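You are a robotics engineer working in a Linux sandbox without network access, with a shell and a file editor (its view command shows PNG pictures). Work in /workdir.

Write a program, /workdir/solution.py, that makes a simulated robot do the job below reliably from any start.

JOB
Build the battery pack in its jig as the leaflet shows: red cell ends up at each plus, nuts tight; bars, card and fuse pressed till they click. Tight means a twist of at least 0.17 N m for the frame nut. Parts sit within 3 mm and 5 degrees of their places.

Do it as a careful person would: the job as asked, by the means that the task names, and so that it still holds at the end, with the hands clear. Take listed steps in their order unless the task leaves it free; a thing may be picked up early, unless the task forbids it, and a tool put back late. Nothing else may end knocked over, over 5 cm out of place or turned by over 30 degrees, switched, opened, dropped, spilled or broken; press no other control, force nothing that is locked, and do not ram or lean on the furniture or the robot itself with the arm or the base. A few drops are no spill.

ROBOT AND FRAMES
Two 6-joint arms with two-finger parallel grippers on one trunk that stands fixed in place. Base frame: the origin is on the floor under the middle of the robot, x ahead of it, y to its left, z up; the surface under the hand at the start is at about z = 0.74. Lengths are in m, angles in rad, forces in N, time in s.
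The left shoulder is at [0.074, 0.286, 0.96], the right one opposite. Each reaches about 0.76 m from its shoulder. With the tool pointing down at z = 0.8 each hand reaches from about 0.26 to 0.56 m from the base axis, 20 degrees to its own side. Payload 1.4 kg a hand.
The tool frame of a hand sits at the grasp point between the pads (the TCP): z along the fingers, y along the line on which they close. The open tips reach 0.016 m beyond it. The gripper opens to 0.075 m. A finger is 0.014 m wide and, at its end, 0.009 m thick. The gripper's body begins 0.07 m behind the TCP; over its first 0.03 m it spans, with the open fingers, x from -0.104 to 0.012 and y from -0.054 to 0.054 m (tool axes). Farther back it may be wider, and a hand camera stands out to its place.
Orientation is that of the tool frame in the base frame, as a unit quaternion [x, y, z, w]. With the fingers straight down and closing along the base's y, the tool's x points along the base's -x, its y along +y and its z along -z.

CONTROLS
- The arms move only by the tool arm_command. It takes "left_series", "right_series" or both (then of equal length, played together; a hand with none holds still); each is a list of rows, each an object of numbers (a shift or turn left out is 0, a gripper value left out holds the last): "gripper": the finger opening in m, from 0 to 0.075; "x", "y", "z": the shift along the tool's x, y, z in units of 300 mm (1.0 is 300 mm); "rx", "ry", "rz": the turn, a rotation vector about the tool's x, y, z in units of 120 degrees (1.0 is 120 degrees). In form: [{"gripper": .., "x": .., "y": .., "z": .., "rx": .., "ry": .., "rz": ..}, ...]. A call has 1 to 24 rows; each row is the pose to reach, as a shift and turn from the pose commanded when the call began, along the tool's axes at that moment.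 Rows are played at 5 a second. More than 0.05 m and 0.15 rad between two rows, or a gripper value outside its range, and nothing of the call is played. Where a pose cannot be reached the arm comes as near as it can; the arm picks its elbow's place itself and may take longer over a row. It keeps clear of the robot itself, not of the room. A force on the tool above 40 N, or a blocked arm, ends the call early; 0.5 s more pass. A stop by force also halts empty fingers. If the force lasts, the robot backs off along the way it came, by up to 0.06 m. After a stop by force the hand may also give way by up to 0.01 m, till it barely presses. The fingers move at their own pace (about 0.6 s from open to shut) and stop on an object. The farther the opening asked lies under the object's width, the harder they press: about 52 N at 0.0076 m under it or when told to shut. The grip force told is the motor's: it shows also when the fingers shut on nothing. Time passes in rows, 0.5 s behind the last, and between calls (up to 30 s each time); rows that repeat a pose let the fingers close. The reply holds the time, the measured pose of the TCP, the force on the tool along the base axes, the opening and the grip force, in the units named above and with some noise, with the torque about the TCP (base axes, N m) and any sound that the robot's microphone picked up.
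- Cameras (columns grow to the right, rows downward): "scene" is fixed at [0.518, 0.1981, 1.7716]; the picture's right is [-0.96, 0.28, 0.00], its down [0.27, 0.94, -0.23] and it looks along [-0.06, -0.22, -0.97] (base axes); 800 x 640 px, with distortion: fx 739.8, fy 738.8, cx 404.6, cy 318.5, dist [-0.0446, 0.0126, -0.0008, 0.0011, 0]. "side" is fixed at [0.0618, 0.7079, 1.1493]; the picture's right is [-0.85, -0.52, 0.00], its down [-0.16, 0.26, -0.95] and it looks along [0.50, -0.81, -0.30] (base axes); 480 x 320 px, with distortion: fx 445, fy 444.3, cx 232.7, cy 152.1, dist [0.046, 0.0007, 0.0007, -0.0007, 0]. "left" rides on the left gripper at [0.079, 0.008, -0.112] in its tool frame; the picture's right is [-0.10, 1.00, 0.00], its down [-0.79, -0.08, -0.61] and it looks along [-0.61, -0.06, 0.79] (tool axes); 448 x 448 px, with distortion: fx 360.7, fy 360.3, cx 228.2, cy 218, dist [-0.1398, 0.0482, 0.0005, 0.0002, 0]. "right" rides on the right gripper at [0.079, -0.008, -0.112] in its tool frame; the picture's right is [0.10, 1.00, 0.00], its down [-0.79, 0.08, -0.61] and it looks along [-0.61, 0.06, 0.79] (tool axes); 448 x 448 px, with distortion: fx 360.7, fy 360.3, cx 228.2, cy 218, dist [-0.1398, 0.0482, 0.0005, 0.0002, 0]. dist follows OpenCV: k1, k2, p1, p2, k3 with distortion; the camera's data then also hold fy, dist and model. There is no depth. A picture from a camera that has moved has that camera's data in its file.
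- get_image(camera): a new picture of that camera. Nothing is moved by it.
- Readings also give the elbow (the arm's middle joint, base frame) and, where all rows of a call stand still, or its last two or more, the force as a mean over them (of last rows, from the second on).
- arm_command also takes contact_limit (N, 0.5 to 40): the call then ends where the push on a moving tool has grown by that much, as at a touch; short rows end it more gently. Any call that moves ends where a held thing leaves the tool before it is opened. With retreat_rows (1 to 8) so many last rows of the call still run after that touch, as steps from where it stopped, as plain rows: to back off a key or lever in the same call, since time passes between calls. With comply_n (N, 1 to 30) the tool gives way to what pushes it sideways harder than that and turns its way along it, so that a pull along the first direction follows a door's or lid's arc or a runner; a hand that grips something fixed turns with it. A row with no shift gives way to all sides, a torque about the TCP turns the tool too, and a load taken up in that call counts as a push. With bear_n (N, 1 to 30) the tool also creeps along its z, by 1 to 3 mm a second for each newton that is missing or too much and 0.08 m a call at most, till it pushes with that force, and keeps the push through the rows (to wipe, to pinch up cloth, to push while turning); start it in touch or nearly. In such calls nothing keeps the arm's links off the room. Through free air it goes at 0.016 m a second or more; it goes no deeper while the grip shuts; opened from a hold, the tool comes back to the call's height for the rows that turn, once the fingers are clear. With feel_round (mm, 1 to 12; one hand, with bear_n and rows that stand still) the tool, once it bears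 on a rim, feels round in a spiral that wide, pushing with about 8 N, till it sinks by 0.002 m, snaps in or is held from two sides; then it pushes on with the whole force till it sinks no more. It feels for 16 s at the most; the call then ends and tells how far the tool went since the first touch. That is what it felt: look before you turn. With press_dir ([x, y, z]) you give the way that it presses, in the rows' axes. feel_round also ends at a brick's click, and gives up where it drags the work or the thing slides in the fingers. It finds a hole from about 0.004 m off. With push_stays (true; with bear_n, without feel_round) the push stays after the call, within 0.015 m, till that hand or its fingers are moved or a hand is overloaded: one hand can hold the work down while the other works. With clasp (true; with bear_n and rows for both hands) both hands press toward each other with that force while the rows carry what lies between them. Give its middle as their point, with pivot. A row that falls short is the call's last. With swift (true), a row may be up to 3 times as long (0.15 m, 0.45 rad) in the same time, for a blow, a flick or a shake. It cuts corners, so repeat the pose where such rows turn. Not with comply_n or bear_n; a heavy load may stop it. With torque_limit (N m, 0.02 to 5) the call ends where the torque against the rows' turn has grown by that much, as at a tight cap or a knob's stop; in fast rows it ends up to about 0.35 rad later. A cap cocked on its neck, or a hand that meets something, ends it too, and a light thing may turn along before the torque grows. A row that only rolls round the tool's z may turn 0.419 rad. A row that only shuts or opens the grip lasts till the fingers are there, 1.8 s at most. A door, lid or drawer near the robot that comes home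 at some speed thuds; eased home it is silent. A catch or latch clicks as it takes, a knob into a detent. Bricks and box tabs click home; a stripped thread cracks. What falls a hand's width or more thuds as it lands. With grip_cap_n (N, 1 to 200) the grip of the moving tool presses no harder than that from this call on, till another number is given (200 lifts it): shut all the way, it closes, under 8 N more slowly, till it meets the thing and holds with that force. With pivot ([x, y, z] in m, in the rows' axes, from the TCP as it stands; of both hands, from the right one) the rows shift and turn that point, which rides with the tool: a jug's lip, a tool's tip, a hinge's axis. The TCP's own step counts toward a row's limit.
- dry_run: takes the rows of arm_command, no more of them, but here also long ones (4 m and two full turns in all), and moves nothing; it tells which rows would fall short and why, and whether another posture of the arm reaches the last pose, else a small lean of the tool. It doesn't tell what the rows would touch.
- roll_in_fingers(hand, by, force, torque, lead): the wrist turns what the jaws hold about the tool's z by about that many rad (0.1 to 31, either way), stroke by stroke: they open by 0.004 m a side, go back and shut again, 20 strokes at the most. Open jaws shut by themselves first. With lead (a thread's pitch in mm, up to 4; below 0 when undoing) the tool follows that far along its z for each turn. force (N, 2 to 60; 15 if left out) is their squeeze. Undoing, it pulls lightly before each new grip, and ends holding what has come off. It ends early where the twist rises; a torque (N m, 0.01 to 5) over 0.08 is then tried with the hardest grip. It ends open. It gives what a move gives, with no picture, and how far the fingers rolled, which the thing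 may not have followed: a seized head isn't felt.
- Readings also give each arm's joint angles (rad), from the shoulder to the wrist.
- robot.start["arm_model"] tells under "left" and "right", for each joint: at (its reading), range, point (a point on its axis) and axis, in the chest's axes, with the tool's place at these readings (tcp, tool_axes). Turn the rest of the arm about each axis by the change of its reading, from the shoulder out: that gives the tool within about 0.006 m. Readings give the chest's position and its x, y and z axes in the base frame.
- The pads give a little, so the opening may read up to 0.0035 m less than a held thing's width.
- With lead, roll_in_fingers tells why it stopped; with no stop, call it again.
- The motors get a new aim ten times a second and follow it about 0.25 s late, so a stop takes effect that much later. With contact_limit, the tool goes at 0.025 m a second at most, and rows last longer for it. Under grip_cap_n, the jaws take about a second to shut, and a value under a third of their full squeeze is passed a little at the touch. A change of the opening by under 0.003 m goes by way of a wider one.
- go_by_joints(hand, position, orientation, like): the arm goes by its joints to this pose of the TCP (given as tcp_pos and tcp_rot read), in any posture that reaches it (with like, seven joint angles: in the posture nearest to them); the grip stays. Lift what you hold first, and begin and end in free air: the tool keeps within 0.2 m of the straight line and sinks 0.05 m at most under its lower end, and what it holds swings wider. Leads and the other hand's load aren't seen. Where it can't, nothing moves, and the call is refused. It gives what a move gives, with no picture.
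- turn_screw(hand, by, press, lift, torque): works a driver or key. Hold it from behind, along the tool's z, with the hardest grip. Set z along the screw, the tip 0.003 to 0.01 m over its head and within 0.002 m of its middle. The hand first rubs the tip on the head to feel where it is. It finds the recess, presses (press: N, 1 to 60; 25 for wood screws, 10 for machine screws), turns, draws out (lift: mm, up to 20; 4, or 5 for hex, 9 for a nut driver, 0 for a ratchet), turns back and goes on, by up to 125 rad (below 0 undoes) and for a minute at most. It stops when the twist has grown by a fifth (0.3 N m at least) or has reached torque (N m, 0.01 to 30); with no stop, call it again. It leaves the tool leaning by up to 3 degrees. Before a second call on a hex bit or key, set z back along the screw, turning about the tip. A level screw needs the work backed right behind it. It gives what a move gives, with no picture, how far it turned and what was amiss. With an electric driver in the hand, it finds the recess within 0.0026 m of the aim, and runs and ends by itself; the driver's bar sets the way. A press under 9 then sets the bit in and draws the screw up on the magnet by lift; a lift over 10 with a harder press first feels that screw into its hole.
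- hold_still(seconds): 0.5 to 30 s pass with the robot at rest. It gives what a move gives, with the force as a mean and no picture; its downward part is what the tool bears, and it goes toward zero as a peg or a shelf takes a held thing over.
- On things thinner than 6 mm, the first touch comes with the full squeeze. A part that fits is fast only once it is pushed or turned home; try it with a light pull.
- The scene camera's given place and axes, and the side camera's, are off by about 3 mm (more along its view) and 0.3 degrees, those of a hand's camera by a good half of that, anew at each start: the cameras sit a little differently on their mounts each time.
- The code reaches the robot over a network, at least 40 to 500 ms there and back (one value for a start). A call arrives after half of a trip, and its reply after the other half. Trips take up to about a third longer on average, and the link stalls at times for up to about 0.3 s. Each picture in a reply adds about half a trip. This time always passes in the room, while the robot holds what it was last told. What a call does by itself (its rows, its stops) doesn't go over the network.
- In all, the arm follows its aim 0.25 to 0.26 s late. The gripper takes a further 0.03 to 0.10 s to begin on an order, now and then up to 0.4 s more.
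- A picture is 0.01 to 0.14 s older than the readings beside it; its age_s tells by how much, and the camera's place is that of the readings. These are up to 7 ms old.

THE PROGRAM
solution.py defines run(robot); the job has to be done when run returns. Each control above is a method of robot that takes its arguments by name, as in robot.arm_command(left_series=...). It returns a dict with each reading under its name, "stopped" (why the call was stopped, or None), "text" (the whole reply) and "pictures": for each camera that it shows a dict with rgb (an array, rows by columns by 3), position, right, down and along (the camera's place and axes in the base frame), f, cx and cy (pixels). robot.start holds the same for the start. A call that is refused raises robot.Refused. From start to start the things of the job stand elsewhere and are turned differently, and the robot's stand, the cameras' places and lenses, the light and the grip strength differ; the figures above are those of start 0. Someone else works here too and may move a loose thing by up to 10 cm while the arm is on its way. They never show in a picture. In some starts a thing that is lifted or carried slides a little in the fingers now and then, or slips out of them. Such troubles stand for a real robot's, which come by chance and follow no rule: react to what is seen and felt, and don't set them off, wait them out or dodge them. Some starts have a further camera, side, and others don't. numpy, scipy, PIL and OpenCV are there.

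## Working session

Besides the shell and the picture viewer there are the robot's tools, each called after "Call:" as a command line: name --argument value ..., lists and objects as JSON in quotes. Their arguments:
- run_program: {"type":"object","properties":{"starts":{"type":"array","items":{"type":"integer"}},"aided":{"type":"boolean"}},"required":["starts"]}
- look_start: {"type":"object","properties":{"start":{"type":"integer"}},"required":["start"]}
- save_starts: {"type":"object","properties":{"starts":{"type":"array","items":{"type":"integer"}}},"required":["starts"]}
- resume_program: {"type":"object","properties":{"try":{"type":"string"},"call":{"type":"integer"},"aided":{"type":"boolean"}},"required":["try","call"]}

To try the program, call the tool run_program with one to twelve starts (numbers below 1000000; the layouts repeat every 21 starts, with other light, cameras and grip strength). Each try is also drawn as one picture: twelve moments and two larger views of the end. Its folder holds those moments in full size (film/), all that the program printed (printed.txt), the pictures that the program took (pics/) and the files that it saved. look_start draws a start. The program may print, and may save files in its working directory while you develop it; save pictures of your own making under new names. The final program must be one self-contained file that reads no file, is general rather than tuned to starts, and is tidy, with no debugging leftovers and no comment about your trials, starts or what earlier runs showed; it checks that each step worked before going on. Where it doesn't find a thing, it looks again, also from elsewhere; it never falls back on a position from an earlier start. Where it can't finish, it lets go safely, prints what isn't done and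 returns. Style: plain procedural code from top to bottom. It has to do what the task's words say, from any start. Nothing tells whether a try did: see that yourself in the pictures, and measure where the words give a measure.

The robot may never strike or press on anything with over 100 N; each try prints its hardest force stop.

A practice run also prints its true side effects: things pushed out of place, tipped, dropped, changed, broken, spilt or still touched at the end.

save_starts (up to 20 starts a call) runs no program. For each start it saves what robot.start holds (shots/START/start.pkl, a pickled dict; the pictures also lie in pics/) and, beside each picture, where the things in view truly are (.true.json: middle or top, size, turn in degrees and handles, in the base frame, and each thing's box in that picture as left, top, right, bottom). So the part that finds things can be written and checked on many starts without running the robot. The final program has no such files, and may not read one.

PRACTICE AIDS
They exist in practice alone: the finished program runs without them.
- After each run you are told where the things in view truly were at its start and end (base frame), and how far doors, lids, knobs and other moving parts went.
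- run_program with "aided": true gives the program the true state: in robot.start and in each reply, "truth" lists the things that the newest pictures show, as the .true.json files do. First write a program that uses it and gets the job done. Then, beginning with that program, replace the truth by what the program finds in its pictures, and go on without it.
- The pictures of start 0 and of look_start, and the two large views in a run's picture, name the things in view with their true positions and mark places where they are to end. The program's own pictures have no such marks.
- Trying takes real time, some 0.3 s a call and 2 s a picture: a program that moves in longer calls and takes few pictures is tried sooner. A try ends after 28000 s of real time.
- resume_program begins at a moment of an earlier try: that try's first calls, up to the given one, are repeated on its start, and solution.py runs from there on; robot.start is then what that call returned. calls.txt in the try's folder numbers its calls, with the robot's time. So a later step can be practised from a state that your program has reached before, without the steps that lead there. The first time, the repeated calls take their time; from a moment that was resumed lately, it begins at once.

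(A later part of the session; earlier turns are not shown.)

```bash
cd /workdir; ls; wc -l src/*.py; df -h . | tail -1; cat build.py ed.py
```

```text
ba0.py
ba1.py
ba2.py
bb0.py
bb1.py
bb2.py
build.py
c1.py
collect.py
cp.py
crop.py
crop2.py
cs.py
cs2.py
cs3.py
d1.py
d2.py
d3.py
d4.py
d5.py
d6.py
d7.py
d8.py
d9.py
dd.py
dev
e1.py
e2.py
e3.py
e4.py
e5.py
e6.py
e7.py
e8.py
ed.py
ev.sh
ex.py
fit.py
g1.py
g2.py
g3.py
k1.py
k2.py
k3.py
k4.py
kin.py
lg.sh
lib.py
mod.py
p1.py
p2.py
p3.py
p4.py
p5.py
p6.py
p7.py
p8.py
pics
q.py
q2.py
rk.py
runs
s1.py
s2.py
sh.py
shots
solution.py
src
src_014
src_015
src_016
src_019
src_021
src_022
src_024
st.py
start0
t1.py
t2.py
t3.py
t4.py
t5.py
t6.py
t7.py
t8.py
u.py
v
   79 src/a_geom.py
  155 src/b_parts.py
  190 src/c_filter.py
   13 src/col.py
  278 src/d_vision.py
  282 src/e_find.py
  332 src/f_plan.py
  180 src/g_move.py
   27 src/h_seats.py
  143 src/i_look.py
  316 src/j_skills.py
 1995 total
/dev/vda        252G   21G   61G  25% /
import sys,glob,os
parts=['a_geom','col']+sorted(os.path.basename(p)[:-3] for p in glob.glob('/workdir/src/[b-y]_*.py'))
text=''.join(open(f'/workdir/src/{p}.py').read() for p in parts if os.path.exists(f'/workdir/src/{p}.py'))
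for extra in sys.argv[1:]: text+='\n\n'+open(extra).read()
open('/workdir/solution.py','w').write(text.rstrip()+'\n')
print(len(text.splitlines()),'lines')
def sub(f,a,b,n=1):
    f='/workdir/src/'+f+'.py' if '/' not in f else f
    s=open(f).read(); assert a in s,(f,a); open(f,'w').write(s.replace(a,b,n))
def cut(f,a,b,new):
    f='/workdir/src/'+f+'.py' if '/' not in f else f
    s=open(f).read(); i=s.index(a); j=s.index(b,i+1) if b else len(s); open(f,'w').write(s[:i]+new+s[j:])
```

```bash
cd /workdir; cat src/a_geom.py src/col.py src/b_parts.py
```

```text
"""Builds the battery pack in its jig, step by step as the leaflet shows.

Every part has a small edge-and-colour model. One Kalman filter holds the poses of the parts
together with the errors of the arms and cameras, and each picture updates it. A planner picks
the hand and the grasp for each part, by way of the table where one grasp will not do.
Lengths are in mm and angles in rad, unless a name says otherwise.
"""
from functools import cache
from types import SimpleNamespace as Record

import cv2
import numpy as np
from scipy.spatial.transform import Rotation

cv2.setNumThreads(1)
DEG = np.pi / 180
world = Record()


class Trouble(Exception):
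    """A step did not work out."""


# ---------------------------------------------------------------- poses

def pose(at=(0, 0, 0), turn=(0, 0, 0)):
    matrix = np.eye(4)
    matrix[:3, :3] = cv2.Rodrigues(np.array(turn, float))[0]
    matrix[:3, 3] = at
    return matrix


def pose_of_axes(axes, at):
    u, _, vt = np.linalg.svd(np.transpose(axes))
    matrix = pose(at)
    matrix[:3, :3] = u @ vt
    return matrix


def moved(matrix, step):
    return matrix @ pose(step[:3], step[3:])


def offset(a, b):
    """The shift and turn that lead from pose a to pose b, in a's axes."""
    step = np.linalg.inv(a) @ b
    return np.r_[step[:3, 3], Rotation.from_matrix(step[:3, :3]).as_rotvec()]


def apply(matrix, points):
    return np.asarray(points) @ matrix[:3, :3].T + matrix[:3, 3]


def adjoint(matrix):
    """Turns a small motion given in this frame into one given in the outer frame."""
    turn = matrix[:3, :3]
    return np.block([[turn, np.cross(matrix[:3, 3], turn.T).T], [np.zeros((3, 3)), turn]])


def raised(matrix, height):
    return pose((0, 0, height)) @ matrix


def pointing_down(at, yaw=0.0, pitch=0.0):
    return pose(at, (0, 0, yaw)) @ pose(turn=(0, np.pi - pitch, 0))


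def length(vectors):
    return np.linalg.norm(vectors, axis=-1)


def lattice(*axes):
    return np.stack(np.meshgrid(*axes, indexing="ij"), -1).reshape(-1, len(axes))


def evenly(low, high, step):
    count = max(1, round((high - low) / step))
    return low + (np.arange(count) + 0.5) * (high - low) / count


# For each colour: the line of tints that it takes on in shade, sheen and reflections, the
# width of that line, and how well it fits a spot that the light has washed out.
COLOURS = {"wood": ([(0.12, 0.2), (0.4, 0.52)], 0.08, 0.3),
           "grey": ([(0, -0.03), (0, -0.15)], 0.07, 0.3),
           "green": ([(-1.05, -0.03), (-0.37, 0.07), (-0.05, 0.3)], 0.11, 0),
           "red": ([(0.37, 0.17), (1.35, 0.62)], 0.13, 0),
           "yellow": ([(0.08, 0.4), (0.35, 0.95)], 0.11, 0.5),
           "blue": ([(-0.15, -0.4), (-0.36, -1)], 0.14, 0),
           "orange": ([(0.14, 0.18), (0.75, 0.85)], 0.1, 0.6),
           "brass": ([(0.12, 0.45), (0.32, 0.68)], 0.1, 0.5),
           "silver": ([(-0.06, 0.02), (0.02, -0.1), (0.07, -0.27), (0.08, 0.08)], 0.07, 1)}
TABLE_RGB = np.float32([108, 125, 118])

# ---------------------------------------------------------------- the parts
# A part is made of boxes and upright rods; x is its depth, y its length, z = 0 its underside.
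# Very thin ones are prints and hole rims.

def box(x, y, z, colour=None):
    low, high = np.array([np.sort(s) if np.ndim(s) else (-s, s) for s in (x, y, z)], float).T
    return Record(low=low, high=high, colour=colour, round=False)


def rod(x, y, radius, z, colour=None):
    solid = box((x - radius, x + radius), (y - radius, y + radius), z, colour)
    solid.round = True
    return solid


def skin(level):
    return level - 0.1, level + 0.1


def screws(x, y, level):
    return [rod(a * x, b * y, 2.6, skin(level + 0.6)) for a in BOTH for b in BOTH]


def bar(pegs, colour):
    half = 11.2 * pegs - 2.55
    return [box(7.9, half, (5.85, 16.4), colour), box(7.9, half, (3.85, 5.85)),
            *[rod(0, y, 3.3, (0, 3.85)) for y in evenly(-11.2 * pegs, 11.2 * pegs, 22.4)]]


def cell(band, *top):
    return [rod(0, 0, 9, (0, 64.8), "green"), rod(0, 0, 9.05, band, "red"), *top]


BOTH = (-1, 1)
ROW = 13
POCKETS = [78.4 - 22.4 * i for i in range(8)]
POSTS = (108, -108)
RACK_HOLES = [(a * 27.8, y) for a in BOTH for y in (-75, -25, 25, 75)]
STRIPES = (((47, 88), "red"), (43, "yellow"), ((-88, -47), "blue"))
SOLIDS = {
    "jig": [box(44.7, 144.6, (0, 11), "wood"), *screws(39.5, 139.3, 11)]
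    + [box(37.8, (b * 123.7, b * 131.5), (11, 18), "wood") for b in BOTH]
    + [box((a * 29.4, a * 37.8), (b * 85.5, b * 123.7), (11, 18), "wood") for a in BOTH for b in BOTH],
    "cell rack": [box(50, 100.1, (0, 21.7), "wood"), *screws(44, 94, 21.7)]
    + [rod(x, y, 10.3, skin(21.7)) for x, y in RACK_HOLES],
    "card rack": [box(50, 40, (0, 16.9), "wood"), *screws(44, 34, 16.9), box((-26.9, -23.1), 31.8, skin(16.9))]
    + [box((27.5, 31.1), (b * 3.3, b * 12.8), skin(16.9)) for b in BOTH],
    "holder": [box(28.1, 122, (0, 17.7), "grey"), box((-21, -17.3), (-65.6, -4.3), skin(17.7))]
    + [box((-20.8, -17.6), (y - 4, y + 4), skin(17.7)) for y in (42.1, 58.1)]
    + [rod(ROW, y, 9.5, skin(17.7)) for y in POCKETS]
    + [rod(ROW, y, 6.45, (17.7, 61), "grey") for y in POSTS]
    + [rod(ROW, y, 2.9, (61, 88)) for y in POSTS],
    "frame": [box(15.15, 121.9, (0, 12.3), "grey")]
    + [rod(0, y, 4.8, skin(12.3)) for y in POCKETS] + [rod(0, y, 3.8, skin(12.3)) for y in POSTS]
    + [box((a * 10.85, a * 15.25), y, skin(12.3), colour) for a in BOTH for y, colour in STRIPES]
    + [box(skin(a * 15.15), y, (0, 12.3), colour) for a in BOTH for y, colour in STRIPES],
    "plus cell": cell((58.1, 63.1), rod(0, 0, 8, skin(64.8), "red"), rod(0, 0, 3.5, skin(64.9))),
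    "minus cell": cell((1.7, 6.7), rod(0, 0, 7.55, skin(64.8), "silver")),
    "nut": [rod(0, 0, 11.75, (5.9, 15.7), "brass"), rod(0, 0, 6.8, (0, 5.9)), rod(0, 0, 3.8, skin(15.7))],
    "blue bar": bar(2, "blue"),
    "yellow bar": bar(4, "yellow"),
    "red bar": bar(2, "red"),
    "card": [box(0.8, 30.15, (0, 38.3), "green"), box((0.8, 3.35), 27.8, (16.5, 37.4)),
             box(skin(-0.8), 26.4, (0, 9.1))]
    + [box((-3, -0.8), (y - 3.95, y + 3.95), (19.3, 29)) for y in (-20.2, -8.1, 8.1, 20.2)],
    "fuse": [box(3.85, 14.5, (11, 30.6), "orange")]
    + [box(0.45, (b * 4.7, b * 11.5), (0, 11), "silver") for b in BOTH],
}


def is_round(kind):
    return kind.endswith(("cell", "nut"))


def is_print(solid):
    return min(solid.high - solid.low) < 0.5


def outline_of(solid):
    """The corners of a solid's cross-section."""
    middle, half = (solid.high + solid.low)[:2] / 2, (solid.high - solid.low)[:2] / 2
    if not solid.round:
        return middle + half * np.array([(-1, -1), (1, -1), (1, 1), (-1, 1)])
    angles = np.arange(24) * np.pi / 12
    return middle + 1.005 * half * np.c_[np.cos(angles), np.sin(angles)]


def is_inside(solid, points, margin):
    away = np.abs(points - (solid.high + solid.low) / 2) / ((solid.high - solid.low) / 2 + margin)
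    return (away.max(1) < 1) & ((length(away[:, :2]) < 1) | (not solid.round))


def edges_of(solid, step):
    """Rows of point, direction times length, the two face normals, and 1 if it is only a contour."""
    rows, up = [], np.array([0, 0, 1.0])
    size = solid.high - solid.low
    ring = np.c_[outline_of(solid), np.zeros(24 if solid.round else 4)]
    sides = np.roll(ring, -1, 0) - ring
    normals = np.cross(sides, up) / length(sides)[:, None]

    def line(start, along, face, other, contour=0):
        parts = evenly(0, 1, step / length(along))
        rows.extend(np.r_[start + part * along, along / len(parts), face, other, contour] for part in parts)

    for i, (corner, side) in enumerate(zip(ring, sides)):
        if length(side) > 1 or solid.round:
            line(corner + solid.high[2] * up, side, up, normals[i])
            if size[2] > 1:
                line(corner + solid.low[2] * up, side, -up, normals[i])
        if size[2] > 1:
            line(corner + solid.low[2] * up, size[2] * up, normals[i - 1], normals[i], solid.round)
    return np.array(rows)


def faces_of(solid, step):
    """Rows of point and normal, spread over the surface."""
    rows = []
    for axis in (2,) if solid.round else (0, 1, 2):
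        for sign, level in ((-1, solid.low[axis]), (1, solid.high[axis])):
            spans = [[level] if k == axis else evenly(solid.low[k], solid.high[k], step) for k in range(3)]
            rows += [np.r_[point, sign * np.eye(3)[axis]] for point in lattice(*spans)]
    if solid.round and not is_print(solid):
        ring = outline_of(solid)[::2]
        normals = (ring - ring.mean(0)) / length(ring - ring.mean(0))[:, None]
        rows += [np.r_[point, z, normal, 0] for point, normal in zip(0.99 * ring + 0.01 * ring.mean(0), normals)
                 for z in evenly(solid.low[2], solid.high[2], step)]
    rows = np.array(rows)
    return rows[is_inside(solid, rows[:, :3], 0.01)]


@cache
def shape_of(kind):
    solids = SOLIDS[kind]
    corners = [np.array([(*xy, z) for xy in outline_of(s) for z in (s.low[2], s.high[2])]) for s in solids]
    low, high = np.vstack(corners).min(0), np.vstack(corners).max(0)
    step = 2 if length(high - low) < 100 else 3.5
    edges, probes, colours = [], [], []
    for solid in solids:
        lines, faces = edges_of(solid, step), faces_of(solid, step)
        for other in solids:
            if other is not solid:
                margin = 1.5 * (is_print(other) and not is_print(solid))
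                faces = faces[~is_inside(other, faces[:, :3] + 0.05 * faces[:, 3:], margin)]
                covered = is_inside(other, lines[:, :3] + 0.3 * (lines[:, 6:9] - lines[:, 9:12]), 0) & (lines[:, 12] == 0)
                lines[covered, 6:9] = lines[covered, 9:12]
        edges.append(lines)
        if solid.colour:
            probes.append(faces)
            colours += [list(COLOURS).index(solid.colour)] * len(faces)
    return Record(edges=np.vstack(edges), probes=np.vstack(probes), colours=np.array(colours),
                  solids=[s for s in solids if not is_print(s)],
                  corners=[c for c, s in zip(corners, solids) if not is_print(s)],
                  middle=(low + high) / 2, radius=length(high - low) / 2)
```

```bash
cd /workdir; cat src/c_filter.py src/d_vision.py
```

```text
# ---------------------------------------------------------------- the arms

# A finger as it looks: cross-sections in the tool frame, with the far edge x, the thickness and z, and its outline.
FINGER = [(-4.6, 2.5, 15.3), (-17.8, 5.2, 0.7), (-29, 7.4, -12.3), (-55, 18.7, -39.5), (-94, 25, -55), (-94, 28, -63)]
FINGER_OUTLINE = np.array([(-41.1, 1.7, -25.2), (-17.8, 0.1, 0.7), (-4.6, 0.1, 15.2), (5.3, 0.2, 15.4),
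                           (6.5, 2.4, 14.8), (6.1, 3.7, 9.5), (6.3, 7.4, -12.3), (6.5, 18.7, -39.5)])
# A finger as it touches things: a stack of blocks, each from which x to which, how thick, and from which z to which.
TIP = 16
FINGER_BLOCKS = [((-7, 7), 9, (5, TIP)), ((-30.5, 7), 9, (-11, 5)), ((-49, 12), 17.5, (-32.5, -11)),
                 ((-78, 12), 22, (-46.5, -32.5)), ((-104, 12), 28, (-70, -46.5))]
# The hand's body, motor, boom and camera, each as eight corners.
BODY = [lattice((-102, 10), (-54, 54), (-100, -68)), lattice((-76, -10), (-33, 33), (-205, -100)),
        lattice((-10, 79), (-14, 14), (-129, -115)), apply(pose((79, 0, -112), (0, -0.66, 0)), lattice((-12, 12), (-21, 21), (-23, 0)))]


def hand_blocks(gap):
    """The pieces of a hand as it looks, each as eight corners in the tool frame."""
    blocks = []
    for side in BOTH:
        cuts = [lattice((x, 6.4), side * (gap / 2 + np.array([0, thick])), [z]) for x, thick, z in FINGER]
        blocks += [np.vstack(pair) for pair in zip(cuts, cuts[1:])]
    return blocks + [lattice((-98, 8), (-54, 54), (-100, -63))] + BODY[1:]


def chain(arm, joints):
    """The tool's pose at these joint angles, and the motion that each joint gives it."""
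    link, motions = np.eye(4), []
    for axis, point, angle in zip(arm.axes, arm.points, joints - arm.at):
        along = link[:3, :3] @ axis
        motions.append(np.r_[np.cross(apply(link, point), along), along])
        link = link @ pose(point, axis * angle) @ pose(-point)
    return link @ arm.tool, np.transpose(motions)


def bends(arm, tools):
    """The angles between the links that bring the tool to each of these poses."""
    shoulder, upper, fore, neck = arm.links
    x, y, height = np.moveaxis(tools[..., :3, :3] @ arm.wrist + tools[..., :3, 3] - arm.foot, -1, 0)
    swing = np.arctan2(y, x)
    cos, sin = np.cos(swing)[..., None], np.sin(swing)[..., None]
    outward = cos * tools[..., 0, :3] + sin * tools[..., 1, :3]
    sideways = cos * tools[..., 1, :3] - sin * tools[..., 0, :3]
    lean = np.arctan2(outward[..., 2], -tools[..., 2, 2])
    hinge = np.cos(lean)[..., None] * outward + np.sin(lean)[..., None] * tools[..., 2, :3]
    out, up = np.hypot(x, y) - shoulder - neck * np.sin(lean), height + neck * np.cos(lean)
    elbow = np.arccos(np.clip((out ** 2 + up ** 2 - upper ** 2 - fore ** 2) / (2 * upper * fore), -1, 1))
    lift = np.arctan2(out, up) - np.arctan2(fore * np.sin(elbow), upper + fore * np.cos(elbow))
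    return np.stack([swing, lift, elbow, np.pi - lean - lift - elbow, np.arcsin(np.clip(sideways[..., 2], -1, 1)),
                     np.arctan2(hinge[..., 1], -hinge[..., 0])], -1)


def joints_for(arm, tools):
    return arm.at + arm.signs * (bends(arm, tools) - arm.bends)


def read_pose(reply, name):
    return pose(1000 * np.array(reply[name + "_tcp_pos"]), Rotation.from_quat(reply[name + "_tcp_rot"]).as_rotvec())


def camera_pose(picture):
    return pose_of_axes([picture["right"], picture["down"], picture["along"]], 1000 * np.array(picture["position"]))


def add_arm(name, side, start):
    model = start["arm_model"][name]
    used = [i for i, axis in enumerate(model["axis"]) if any(axis)]
    chest = pose_of_axes(start["chest axes"], 1000 * np.array(start["chest position"]))
    axes = np.array(model["axis"])[used] @ chest[:3, :3].T
    points = apply(chest, 1000 * np.array(model["point"])[used])
    tool = chest @ pose_of_axes(model["tool_axes"], 1000 * np.array(model["tcp"]))
    wrist = points[5] + axes[5] * ((points[4] - points[5]) @ axes[5])
    arm = Record(name=name, kind="arm", side=side, axes=axes / length(axes)[:, None], points=points, tool=tool,
                 at=np.array(model["at"])[used], limits=np.array(model["range"])[used].T,
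                 foot=np.r_[points[0, :2], points[1, 2]], wrist=apply(np.linalg.inv(tool), wrist),
                 links=(length((points[1] - points[0])[:2]), *length(np.diff([*points[1:4], wrist], axis=0))),
                 read=read_pose(start, name), gap=1000 * start[name + "_finger_gap"], slot=new_slot(18), held=None)
    arm.bends = bends(arm, tool)
    arm.signs = np.sign([(bends(arm, chain(arm, arm.at + 0.01 * e)[0]) - arm.bends) @ e for e in np.eye(6)])
    usual = pointing_down((400, side * 100, 820))
    arm.usual = joints_for(arm, usual)
    world.spread[arm.slot, arm.slot] = np.diag(np.repeat([0.045, 0.012, PLAY], 6) ** 2)
    arm.base = add_node(None, pose(arm.foot), [25] * 3 + [0.02] * 3)
    arm.mount = np.linalg.inv(arm.read) @ camera_pose(start["pictures"][name])
    arm.camera = add_node(arm, arm.mount, [2] * 3 + [0.004] * 3, balance=None)
    slope = (np.linalg.inv(adjoint(usual)) @ locate_hand(arm, usual)[1])[:3]
    correct(slope, np.zeros(3), 8.0 ** 2 * np.eye(3), 1e3 * np.eye(3))
    return arm


# ---------------------------------------------------------------- the filter
# A node is a pose on a parent: the table, a hand or another part. An arm has an offset, a gain
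# and some play at each joint, which tell where its hand truly is when it is read somewhere.

STATES = 192
PLAY = 0.003


def new_slot(size):
    world.used += size
    return slice(world.used - size, world.used)


def add_node(parent, local, doubt, kind="node", **fields):
    node = Record(slot=new_slot(6), kind=kind, **fields)
    world.nodes.append(node)
    settle(node, parent, local, doubt)
    return node


def settle(node, parent, local, doubt, about=None):
    """Puts a node on a parent anew, forgetting what was known of it."""
    node.parent, node.local = parent, local
    world.spread[node.slot] = world.spread[:, node.slot] = 0
    loosen(node, doubt, about)


def loosen(node, doubt, about=None):
    """Adds doubt along and round the parent's axes, about a point that is given in them."""
    if about is None:
        about = apply(node.local, node.shape.middle if hasattr(node, "shape") else np.zeros(3))
    root = adjoint(np.linalg.inv(node.local) @ pose(about)) * doubt
    root[5] *= not is_round(node.kind)
    world.spread[node.slot, node.slot] += root @ root.T


def locate_hand(arm, read):
    joints = joints_for(arm, read)
    zero, gain, play = world.state[arm.slot].reshape(3, 6)
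    tool, motions = chain(arm, joints + zero + gain * (joints - arm.usual) + play)
    base, slope = locate(arm.base)
    base = base @ pose(-arm.foot)
    slope[:, arm.slot] = adjoint(base) @ np.hstack([motions, motions * (joints - arm.usual), motions])
    return base @ tool, slope


def locate(node):
    """A node's pose in the base frame, and how it moves with the filter's states."""
    if node is None:
        return np.eye(4), np.zeros((6, STATES))
    if node.kind == "arm":
        return locate_hand(node, node.read)
    place, slope = locate(node.parent)
    place = place @ node.local
    slope[:, node.slot] += adjoint(place)
    return place, slope


def where(node):
    return locate(node)[0]


def joints_to_reach(arm, targets):
    """The joint angles that the arm reads when its hand is truly at each of these poses."""
    zero, gain, play = world.state[arm.slot].reshape(3, 6)
    joints = joints_for(arm, pose(arm.foot) @ np.linalg.inv(arm.base.local) @ targets)
    return (joints - zero - play + gain * arm.usual) / (1 + gain)


def reading_for(arm, target):
    return chain(arm, joints_to_reach(arm, target))[0]


def unsettle(arm, keep=0.3, size=1.7 * PLAY):
    """Forgets how the play in the joints lies, all but a share; a change of the load calls for this."""
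    play = slice(arm.slot.stop - 6, arm.slot.stop)
    world.state[play] *= keep
    world.spread[play] *= keep
    world.spread[:, play] *= keep
    world.spread[play, play] += (1 - keep ** 2) * size ** 2 * np.eye(6)


def note_pose(arm, read):
    """Takes a new reading. The play in the joints is the less known the farther they have moved."""
    keep = np.exp(-np.abs(joints_for(arm, read) - joints_for(arm, arm.read)).max() / 0.25)
    unsettle(arm, keep, PLAY)
    arm.read = read


def correct(slope, found, floor, weight):
    """Takes in a best fit that was found with the prior slope . spread . slope' + floor and this information."""
    link = world.spread @ slope.T
    prior = slope @ link + floor
    world.state += link @ np.linalg.solve(prior, found)
    world.spread -= link @ np.linalg.solve(np.eye(len(found)) + weight @ prior, weight) @ link.T
    world.spread = (world.spread + world.spread.T) / 2
    for node in world.nodes:
        node.local = moved(node.local, world.state[node.slot])
        world.state[node.slot] = 0


# ---------------------------------------------------------------- pictures

def project(shot, points):
    """Pixels of points that are given in the camera's axes."""
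    depth = np.maximum(points[..., 2], 5)
    x, y = points[..., 0] / depth, points[..., 1] / depth
    k1, k2, p1, p2, k3 = shot.dist
    r2 = np.minimum(x * x + y * y, 1.5)
    scale = 1 + r2 * (k1 + r2 * (k2 + r2 * k3))
    bent = [x * scale + 2 * p1 * x * y + p2 * (r2 + 2 * x * x), y * scale + p1 * (r2 + 2 * y * y) + 2 * p2 * x * y]
    return np.stack(bent, -1) * shot.focus + shot.centre


def pixels_of(shot, points):
    return project(shot, apply(np.linalg.inv(where(shot.camera)), points))


def sample(image, pixels, outside=0):
    """The image at a grid of pixels (rows by columns by 2)."""
    return cv2.remap(image, np.float32(pixels), None, cv2.INTER_LINEAR, borderValue=(outside,) * 4)


def blur(image, width):
    return cv2.GaussianBlur(image, (0, 0), width)


def fill(mask, pixels, value=1):
    cv2.fillConvexPoly(mask, cv2.convexHull(np.int32(np.round(np.clip(pixels, -9999, 9999)))), value)


def tint_of(rgb):
    """Red against green, and yellow against blue, whatever the brightness."""
    red, green, blue = np.moveaxis(rgb, -1, 0)
    return np.stack([red - green, (red + green) / 2 - blue], -1) / (rgb.mean(-1, keepdims=True) + 12)


def gradients(rgb):
    smooth = blur(rgb, 0.6)
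    return [cv2.Sobel(smooth, cv2.CV_32F, dx, 1 - dx, ksize=1) / 2 for dx in (1, 0)]


def edge_field(rgb):
    """Each pixel's edge as a vector at twice its angle, near 1 long where it is clear."""
    gx, gy = gradients(rgb)
    xx, yy, xy = (gx * gx).sum(2), (gy * gy).sum(2), (gx * gy).sum(2)
    faint = (0.05 * blur(rgb.mean(2), 2) + 3) ** 2
    return np.dstack([xx - yy, 2 * xy]) / (xx + yy + faint)[..., None]


def robot_mask(shot):
    """Where the robot hides the view."""
    mask = np.zeros(shot.rgb.shape[:2], np.uint8)
    for arm in world.arms:
        if shot.camera is arm.camera:
            for block in hand_blocks(arm.gap)[:-3]:
                fill(mask, project(shot, apply(np.linalg.inv(arm.camera.local), block)))
        elif shot.camera is world.scene:
            hand, joints = where(arm), bends(arm, arm.read)
            for block in hand_blocks(arm.gap):
                fill(mask, pixels_of(shot, apply(hand, block + 8 * np.sign(block - block.mean(0)))))
            leans = np.cumsum(np.r_[0, joints[1:4]]) + (np.pi / 2, 0, 0, 0)
            links = np.c_[np.outer(np.sin(leans), (np.cos(joints[0]), np.sin(joints[0]))), np.cos(leans)]
            knots = arm.foot + np.cumsum(links * np.array(arm.links)[:, None], 0)
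            for ends in zip(knots, knots[1:]):
                fill(mask, pixels_of(shot, np.vstack([end + 50 * lattice(BOTH, BOTH, BOTH) for end in ends])))
    return cv2.dilate(mask, np.ones((7, 7), np.uint8))


def white_balance(shot):
    """The gains that give the table, which is the greenest of the wide surfaces, its usual colour."""
    pixels = pixels_of(shot, lattice(np.arange(330, 630, 5), np.arange(-300, 300, 5), [table_level()]))[None]
    colours = sample(blur(shot.rgb, 1), pixels)[sample(shot.mask, pixels, 1) == 0]
    redness = tint_of(colours)[:, 0]
    gains = TABLE_RGB / np.median(colours[redness <= np.percentile(redness, 30)], 0)
    return np.float32(gains / gains.mean())


def develop(picture, camera):
    """Works out from a picture all that the fits need."""
    rgb = np.float32(picture["rgb"])
    shot = Record(camera=camera, rgb=rgb, dist=picture.get("dist", np.zeros(5)), gradients=gradients(rgb),
                  focus=np.array([picture["f"], picture.get("fy", picture["f"])]),
                  centre=np.array([picture["cx"], picture["cy"]]), field=edge_field(rgb), likeness={})
    shot.mask = robot_mask(shot)
    if camera.balance is None:
        camera.balance = white_balance(shot)
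    shot.tint = tint_of(blur(rgb, 0.7) * camera.balance)
    shot.glare = blur(np.float32(np.sort(rgb, 2)[..., 1] > 235), 0.7)
    return shot


def colour_map(shot, index):
    """From 0 to 1: how like a colour each pixel is."""
    if index not in shot.likeness:
        line, width, washed = list(COLOURS.values())[index]
        likeness = washed * shot.glare
        for start, end in np.float32([line[:-1], line[1:]]).transpose(1, 0, 2):
            share = np.clip((shot.tint - start) @ (end - start) / length(end - start) ** 2, 0, 1)[..., None]
            likeness = np.maximum(likeness, np.exp(-0.5 * (length(shot.tint - start - share * (end - start)) / width) ** 2))
        shot.likeness[index] = likeness
    return shot.likeness[index]


# ---------------------------------------------------------------- fitting parts to a picture

def is_hidden(eye, points, blockers):
    """Which points lie behind a solid of one of these (shape, pose) pairs."""
    hidden = np.zeros(len(points), bool)
    rays = (points - eye) / length(points - eye)[:, None]
    for shape, place in blockers:
        middle = apply(place, shape.middle) - eye
        near = np.flatnonzero(middle @ middle - (rays @ middle) ** 2 < shape.radius ** 2)
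        if not len(near):
            continue
        start = apply(np.linalg.inv(place), eye)
        ray = (points[near] - eye) @ place[:3, :3] + 1e-9
        for solid in shape.solids:
            a, b = (solid.low + 0.3 - start) / ray, (solid.high - 0.3 - start) / ray
            enter, leave = np.minimum(a, b).max(1), np.maximum(a, b).min(1)
            if solid.round:
                away, radius = start[:2] - (solid.low + solid.high)[:2] / 2, (solid.high - solid.low)[0] / 2 - 0.3
                square, dot = (ray[:, :2] ** 2).sum(1), ray[:, :2] @ away
                half = np.sqrt(np.maximum(dot ** 2 - square * (away @ away - radius ** 2), 0))
                enter, leave = np.maximum(enter, (-dot - half) / square), np.minimum(leave, (half - dot) / square)
            hidden[near] |= np.maximum(enter, 0) < np.minimum(leave, 1)
    return hidden


def facing_edges(shape, place, eye):
    """The edge samples of a shape that face the eye, as rows of point and direction."""
    toward = apply(np.linalg.inv(place), eye) - shape.edges[:, :3]
    a, b = ((toward * shape.edges[:, k:k + 3]).sum(1) > 0 for k in (6, 9))
    rows = shape.edges[np.where(shape.edges[:, 12] > 0, a != b, a | b)]
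    return np.c_[apply(place, rows[:, :3]), rows[:, 3:6] @ place[:3, :3].T]


def in_sight(shot, camera, subjects, blockers):
    """The edge samples and colour probes of these (shape, pose) pairs that a camera at this pose sees."""
    edges, probes, colours, eye = [], [], [], camera[:3, 3]
    for shape, place in subjects:
        edges.append(facing_edges(shape, place, eye))
        toward = apply(np.linalg.inv(place), eye) - shape.probes[:, :3]
        facing = np.flatnonzero((toward * shape.probes[:, 3:]).sum(1) > 0.4 * length(toward))
        facing = facing[np.random.default_rng(0).permutation(len(facing))[:150]]
        probes.append(apply(place, shape.probes[facing, :3]))
        colours.append(shape.colours[facing])
    edges, probes, colours = np.vstack(edges), np.vstack(probes), np.concatenate(colours)
    points = np.vstack([edges[:, :3], probes])
    local = apply(np.linalg.inv(camera), points)
    pixels = project(shot, local)
    seen = (length(local[:, :2]) < 1.1 * local[:, 2]) & (sample(shot.mask, pixels[None], 1)[0] == 0)
    seen &= ((pixels > 4) & (pixels < np.array(shot.mask.shape[::-1]) - 5)).all(1)
    seen[seen] = ~is_hidden(eye, points[seen], blockers)
    on_edge, on_face = seen[:len(edges)], seen[len(edges):]
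    return Record(edges=edges[on_edge], probes=probes[on_face], colours=colours[on_face], share=on_edge.mean())


def flow(shot, view, points):
    """The pixels of points, and how they move with a small motion of the frame they are given in."""
    pixels = project(shot, apply(view, points))
    shifts = np.stack([project(shot, apply(view, points + 0.01 * e)) - pixels for e in np.eye(3)], -1) / 0.01
    return pixels, np.concatenate([shifts, np.cross(points[:, None], shifts)], -1)


def edge_flow(shot, view, edges):
    """As flow, with each sample's normal and length in the picture."""
    pixels, slopes = flow(shot, view, edges[:, :3])
    along = np.einsum("nij,nj->ni", slopes[..., :3], edges[:, 3:])
    size = length(along) + 1e-9
    return pixels, slopes, along[:, ::-1] * (1, -1) / size[:, None], size


def rough_search(shot, view, sight, prior):
    """The motion within the prior that best lays the model over the picture's edges and colours."""
    pixels, slopes, normals, size = edge_flow(shot, view, sight.edges[::len(sight.edges) // 250 + 1])
    doubled = np.float32(np.c_[normals[:, 0] ** 2 - normals[:, 1] ** 2, 2 * normals.prod(1)] * size[:, None] / size.sum())
    every = len(sight.probes) // 80 + 1
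    spots, spot_slopes = flow(shot, view, sight.probes[::every])
    colours = sight.colours[::every]
    root = np.linalg.cholesky(prior)
    _, widths, modes = np.linalg.svd((slopes @ root).reshape(-1, 6) / np.sqrt(len(pixels)), full_matrices=False)
    modes, best, reach = root @ modes.T / widths, np.zeros(6), 3 * widths
    while reach[0] > 1.6:
        step = 1.5
        while np.prod(2 * (reach // step) + 1) > 5000:
            step *= 1.15
        tries = best + lattice(*[np.arange(-n, n + 1) * step for n in reach // step])
        motions = np.float32(tries @ modes.T)
        moved_pixels = (motions @ np.float32(slopes).reshape(-1, 6).T).reshape(len(tries), -1, 2) + np.float32(pixels)
        score = sample(blur(shot.field, 0.5 * step), moved_pixels).reshape(len(tries), -1) @ doubled.ravel()
        score *= max(1, step / 2.5)
        for colour in set(colours):
            moved_spots = spots[colours == colour] + np.einsum("nij,tj->tni", spot_slopes[colours == colour], motions)
            score += 0.5 * sample(colour_map(shot, colour), moved_spots).sum(1) / len(spots)
        best = tries[np.argmax(score - 0.006 * ((tries / widths) ** 2).sum(1))]
        reach = np.minimum(reach, step if step > 1.5 else 0)
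    return modes @ best


def nearest_edges(shot, pixels, normals, reach):
    """How far along its normal each sample finds an edge in the picture, and how clear that is (0 to 1)."""
    steps = np.arange(-reach - 0.5, reach + 0.6, 0.5)
    line = pixels[:, None] + normals[:, None] * steps[:, None]
    aside = (normals[:, ::-1] * (1, -1))[:, None]
    gx, gy = (sum(sample(image, line + k * aside) for k in (-1, 0, 1)) / 3 for image in shot.gradients)
    nx, ny = normals.T[:, :, None, None]
    across, along = length(gx * nx + gy * ny), length(gx * ny - gy * nx)
    faint = 0.02 * sample(shot.rgb, line).mean((1, 2))[:, None] + 2
    inner = across[:, 1:-1]
    peak = (inner >= across[:, :-2]) & (inner > across[:, 2:]) & (inner > faint) & (inner > 1.5 * along[:, 1:-1])
    merit = peak * np.sqrt(np.minimum(inner, 30)) * np.exp(-(steps[1:-1] / reach) ** 2)
    best = merit.argmax(1) + 1
    a, b, c = (across[np.arange(len(pixels)), best + k] for k in (-1, 0, 1))
    clarity = (merit.max(1) > 0) * np.minimum(0.4 * b / faint[:, 0], 1)
    return steps[best] + 0.25 * (a - c) / np.minimum(a - 2 * b + c, -1e-6), clarity


def fine_search(shot, view, edges, prior, motion):
    """Draws the model's edges onto the picture's: the motion, its information and the share that fits."""
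    stiffness = np.linalg.inv(prior)
    for reach in (3, 2.5, 2):
        pixels, slopes, normals, size = edge_flow(shot, moved(view, motion), edges)
        misses, found = nearest_edges(shot, pixels, normals, reach)
        rows, worth, step = np.einsum("ni,nij->nj", normals, slopes), np.minimum(size, 6) / 3, np.zeros(6)
        for _ in range(4):
            weights = worth * found / (1 + ((misses - rows @ step) * 2.5 / reach) ** 2) ** 2
            weight = rows.T @ (rows * weights[:, None])
            step = np.linalg.solve(weight + stiffness, rows.T @ (weights * misses) - stiffness @ motion)
        motion = motion + step
    return motion, weight, np.average(found * (np.abs(misses - rows @ step) < 1), weights=worth)


def colour_match(shot, view, sight):
    """From 0 to 1: how well the colours agree, away from the blurred edges. The worst colour counts most."""
    spots, outline = project(shot, apply(view, sight.probes)), project(shot, apply(view, sight.edges[:, :3]))
    clear = np.minimum(length(spots[:, None] - outline).min(1) / 2.5, 1) ** 2 + 1e-6
    matches, weights = [0.5], [0.5]
    for colour in set(sight.colours):
        own = sight.colours == colour
        likeness = sample(colour_map(shot, colour), spots[None, own])[0]
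        matches.append(np.average(np.r_[likeness, 0.5], weights=np.r_[clear[own], 0.5]))
        weights.append(min(clear[own].sum(), 12))
    return 1 / np.average(1 / (np.array(matches) + 0.2), weights=weights) - 0.2


def fit(shot, subjects, blockers, prior):
    """Fits (shape, pose) pairs to a picture as one body. The motion is given in the first one's frame."""
    into = np.linalg.inv(subjects[0][1])
    subjects, blockers = ([(shape, into @ place) for shape, place in pairs] for pairs in (subjects, blockers))
    camera = into @ where(shot.camera)
    view = np.linalg.inv(camera)
    sight = in_sight(shot, camera, subjects, subjects + blockers)
    if len(sight.edges) < 15:
        return None
    motion = rough_search(shot, view, sight, prior)
    sight = in_sight(shot, np.linalg.inv(moved(view, motion)), subjects, subjects + blockers)
    if len(sight.edges) < 15:
        return None
    motion, weight, support = fine_search(shot, view, sight.edges, prior, motion)
    colour = colour_match(shot, moved(view, motion), sight)
    return Record(motion=motion, weight=weight, support=support, colour=colour, share=sight.share,
                  quality=support + 0.6 * colour)


def relative_slope(node, camera):
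    """How a node moves against the camera, in its own axes, with the filter's states."""
    place, slope = locate(node)
    return np.linalg.inv(adjoint(place)) @ (slope - locate(camera)[1])


def known(*left_out):
    return [thing for thing in world.things if thing.found and not any(thing is other for other in left_out)]


def placed(things):
    return [(thing.shape, where(thing)) for thing in things]
```

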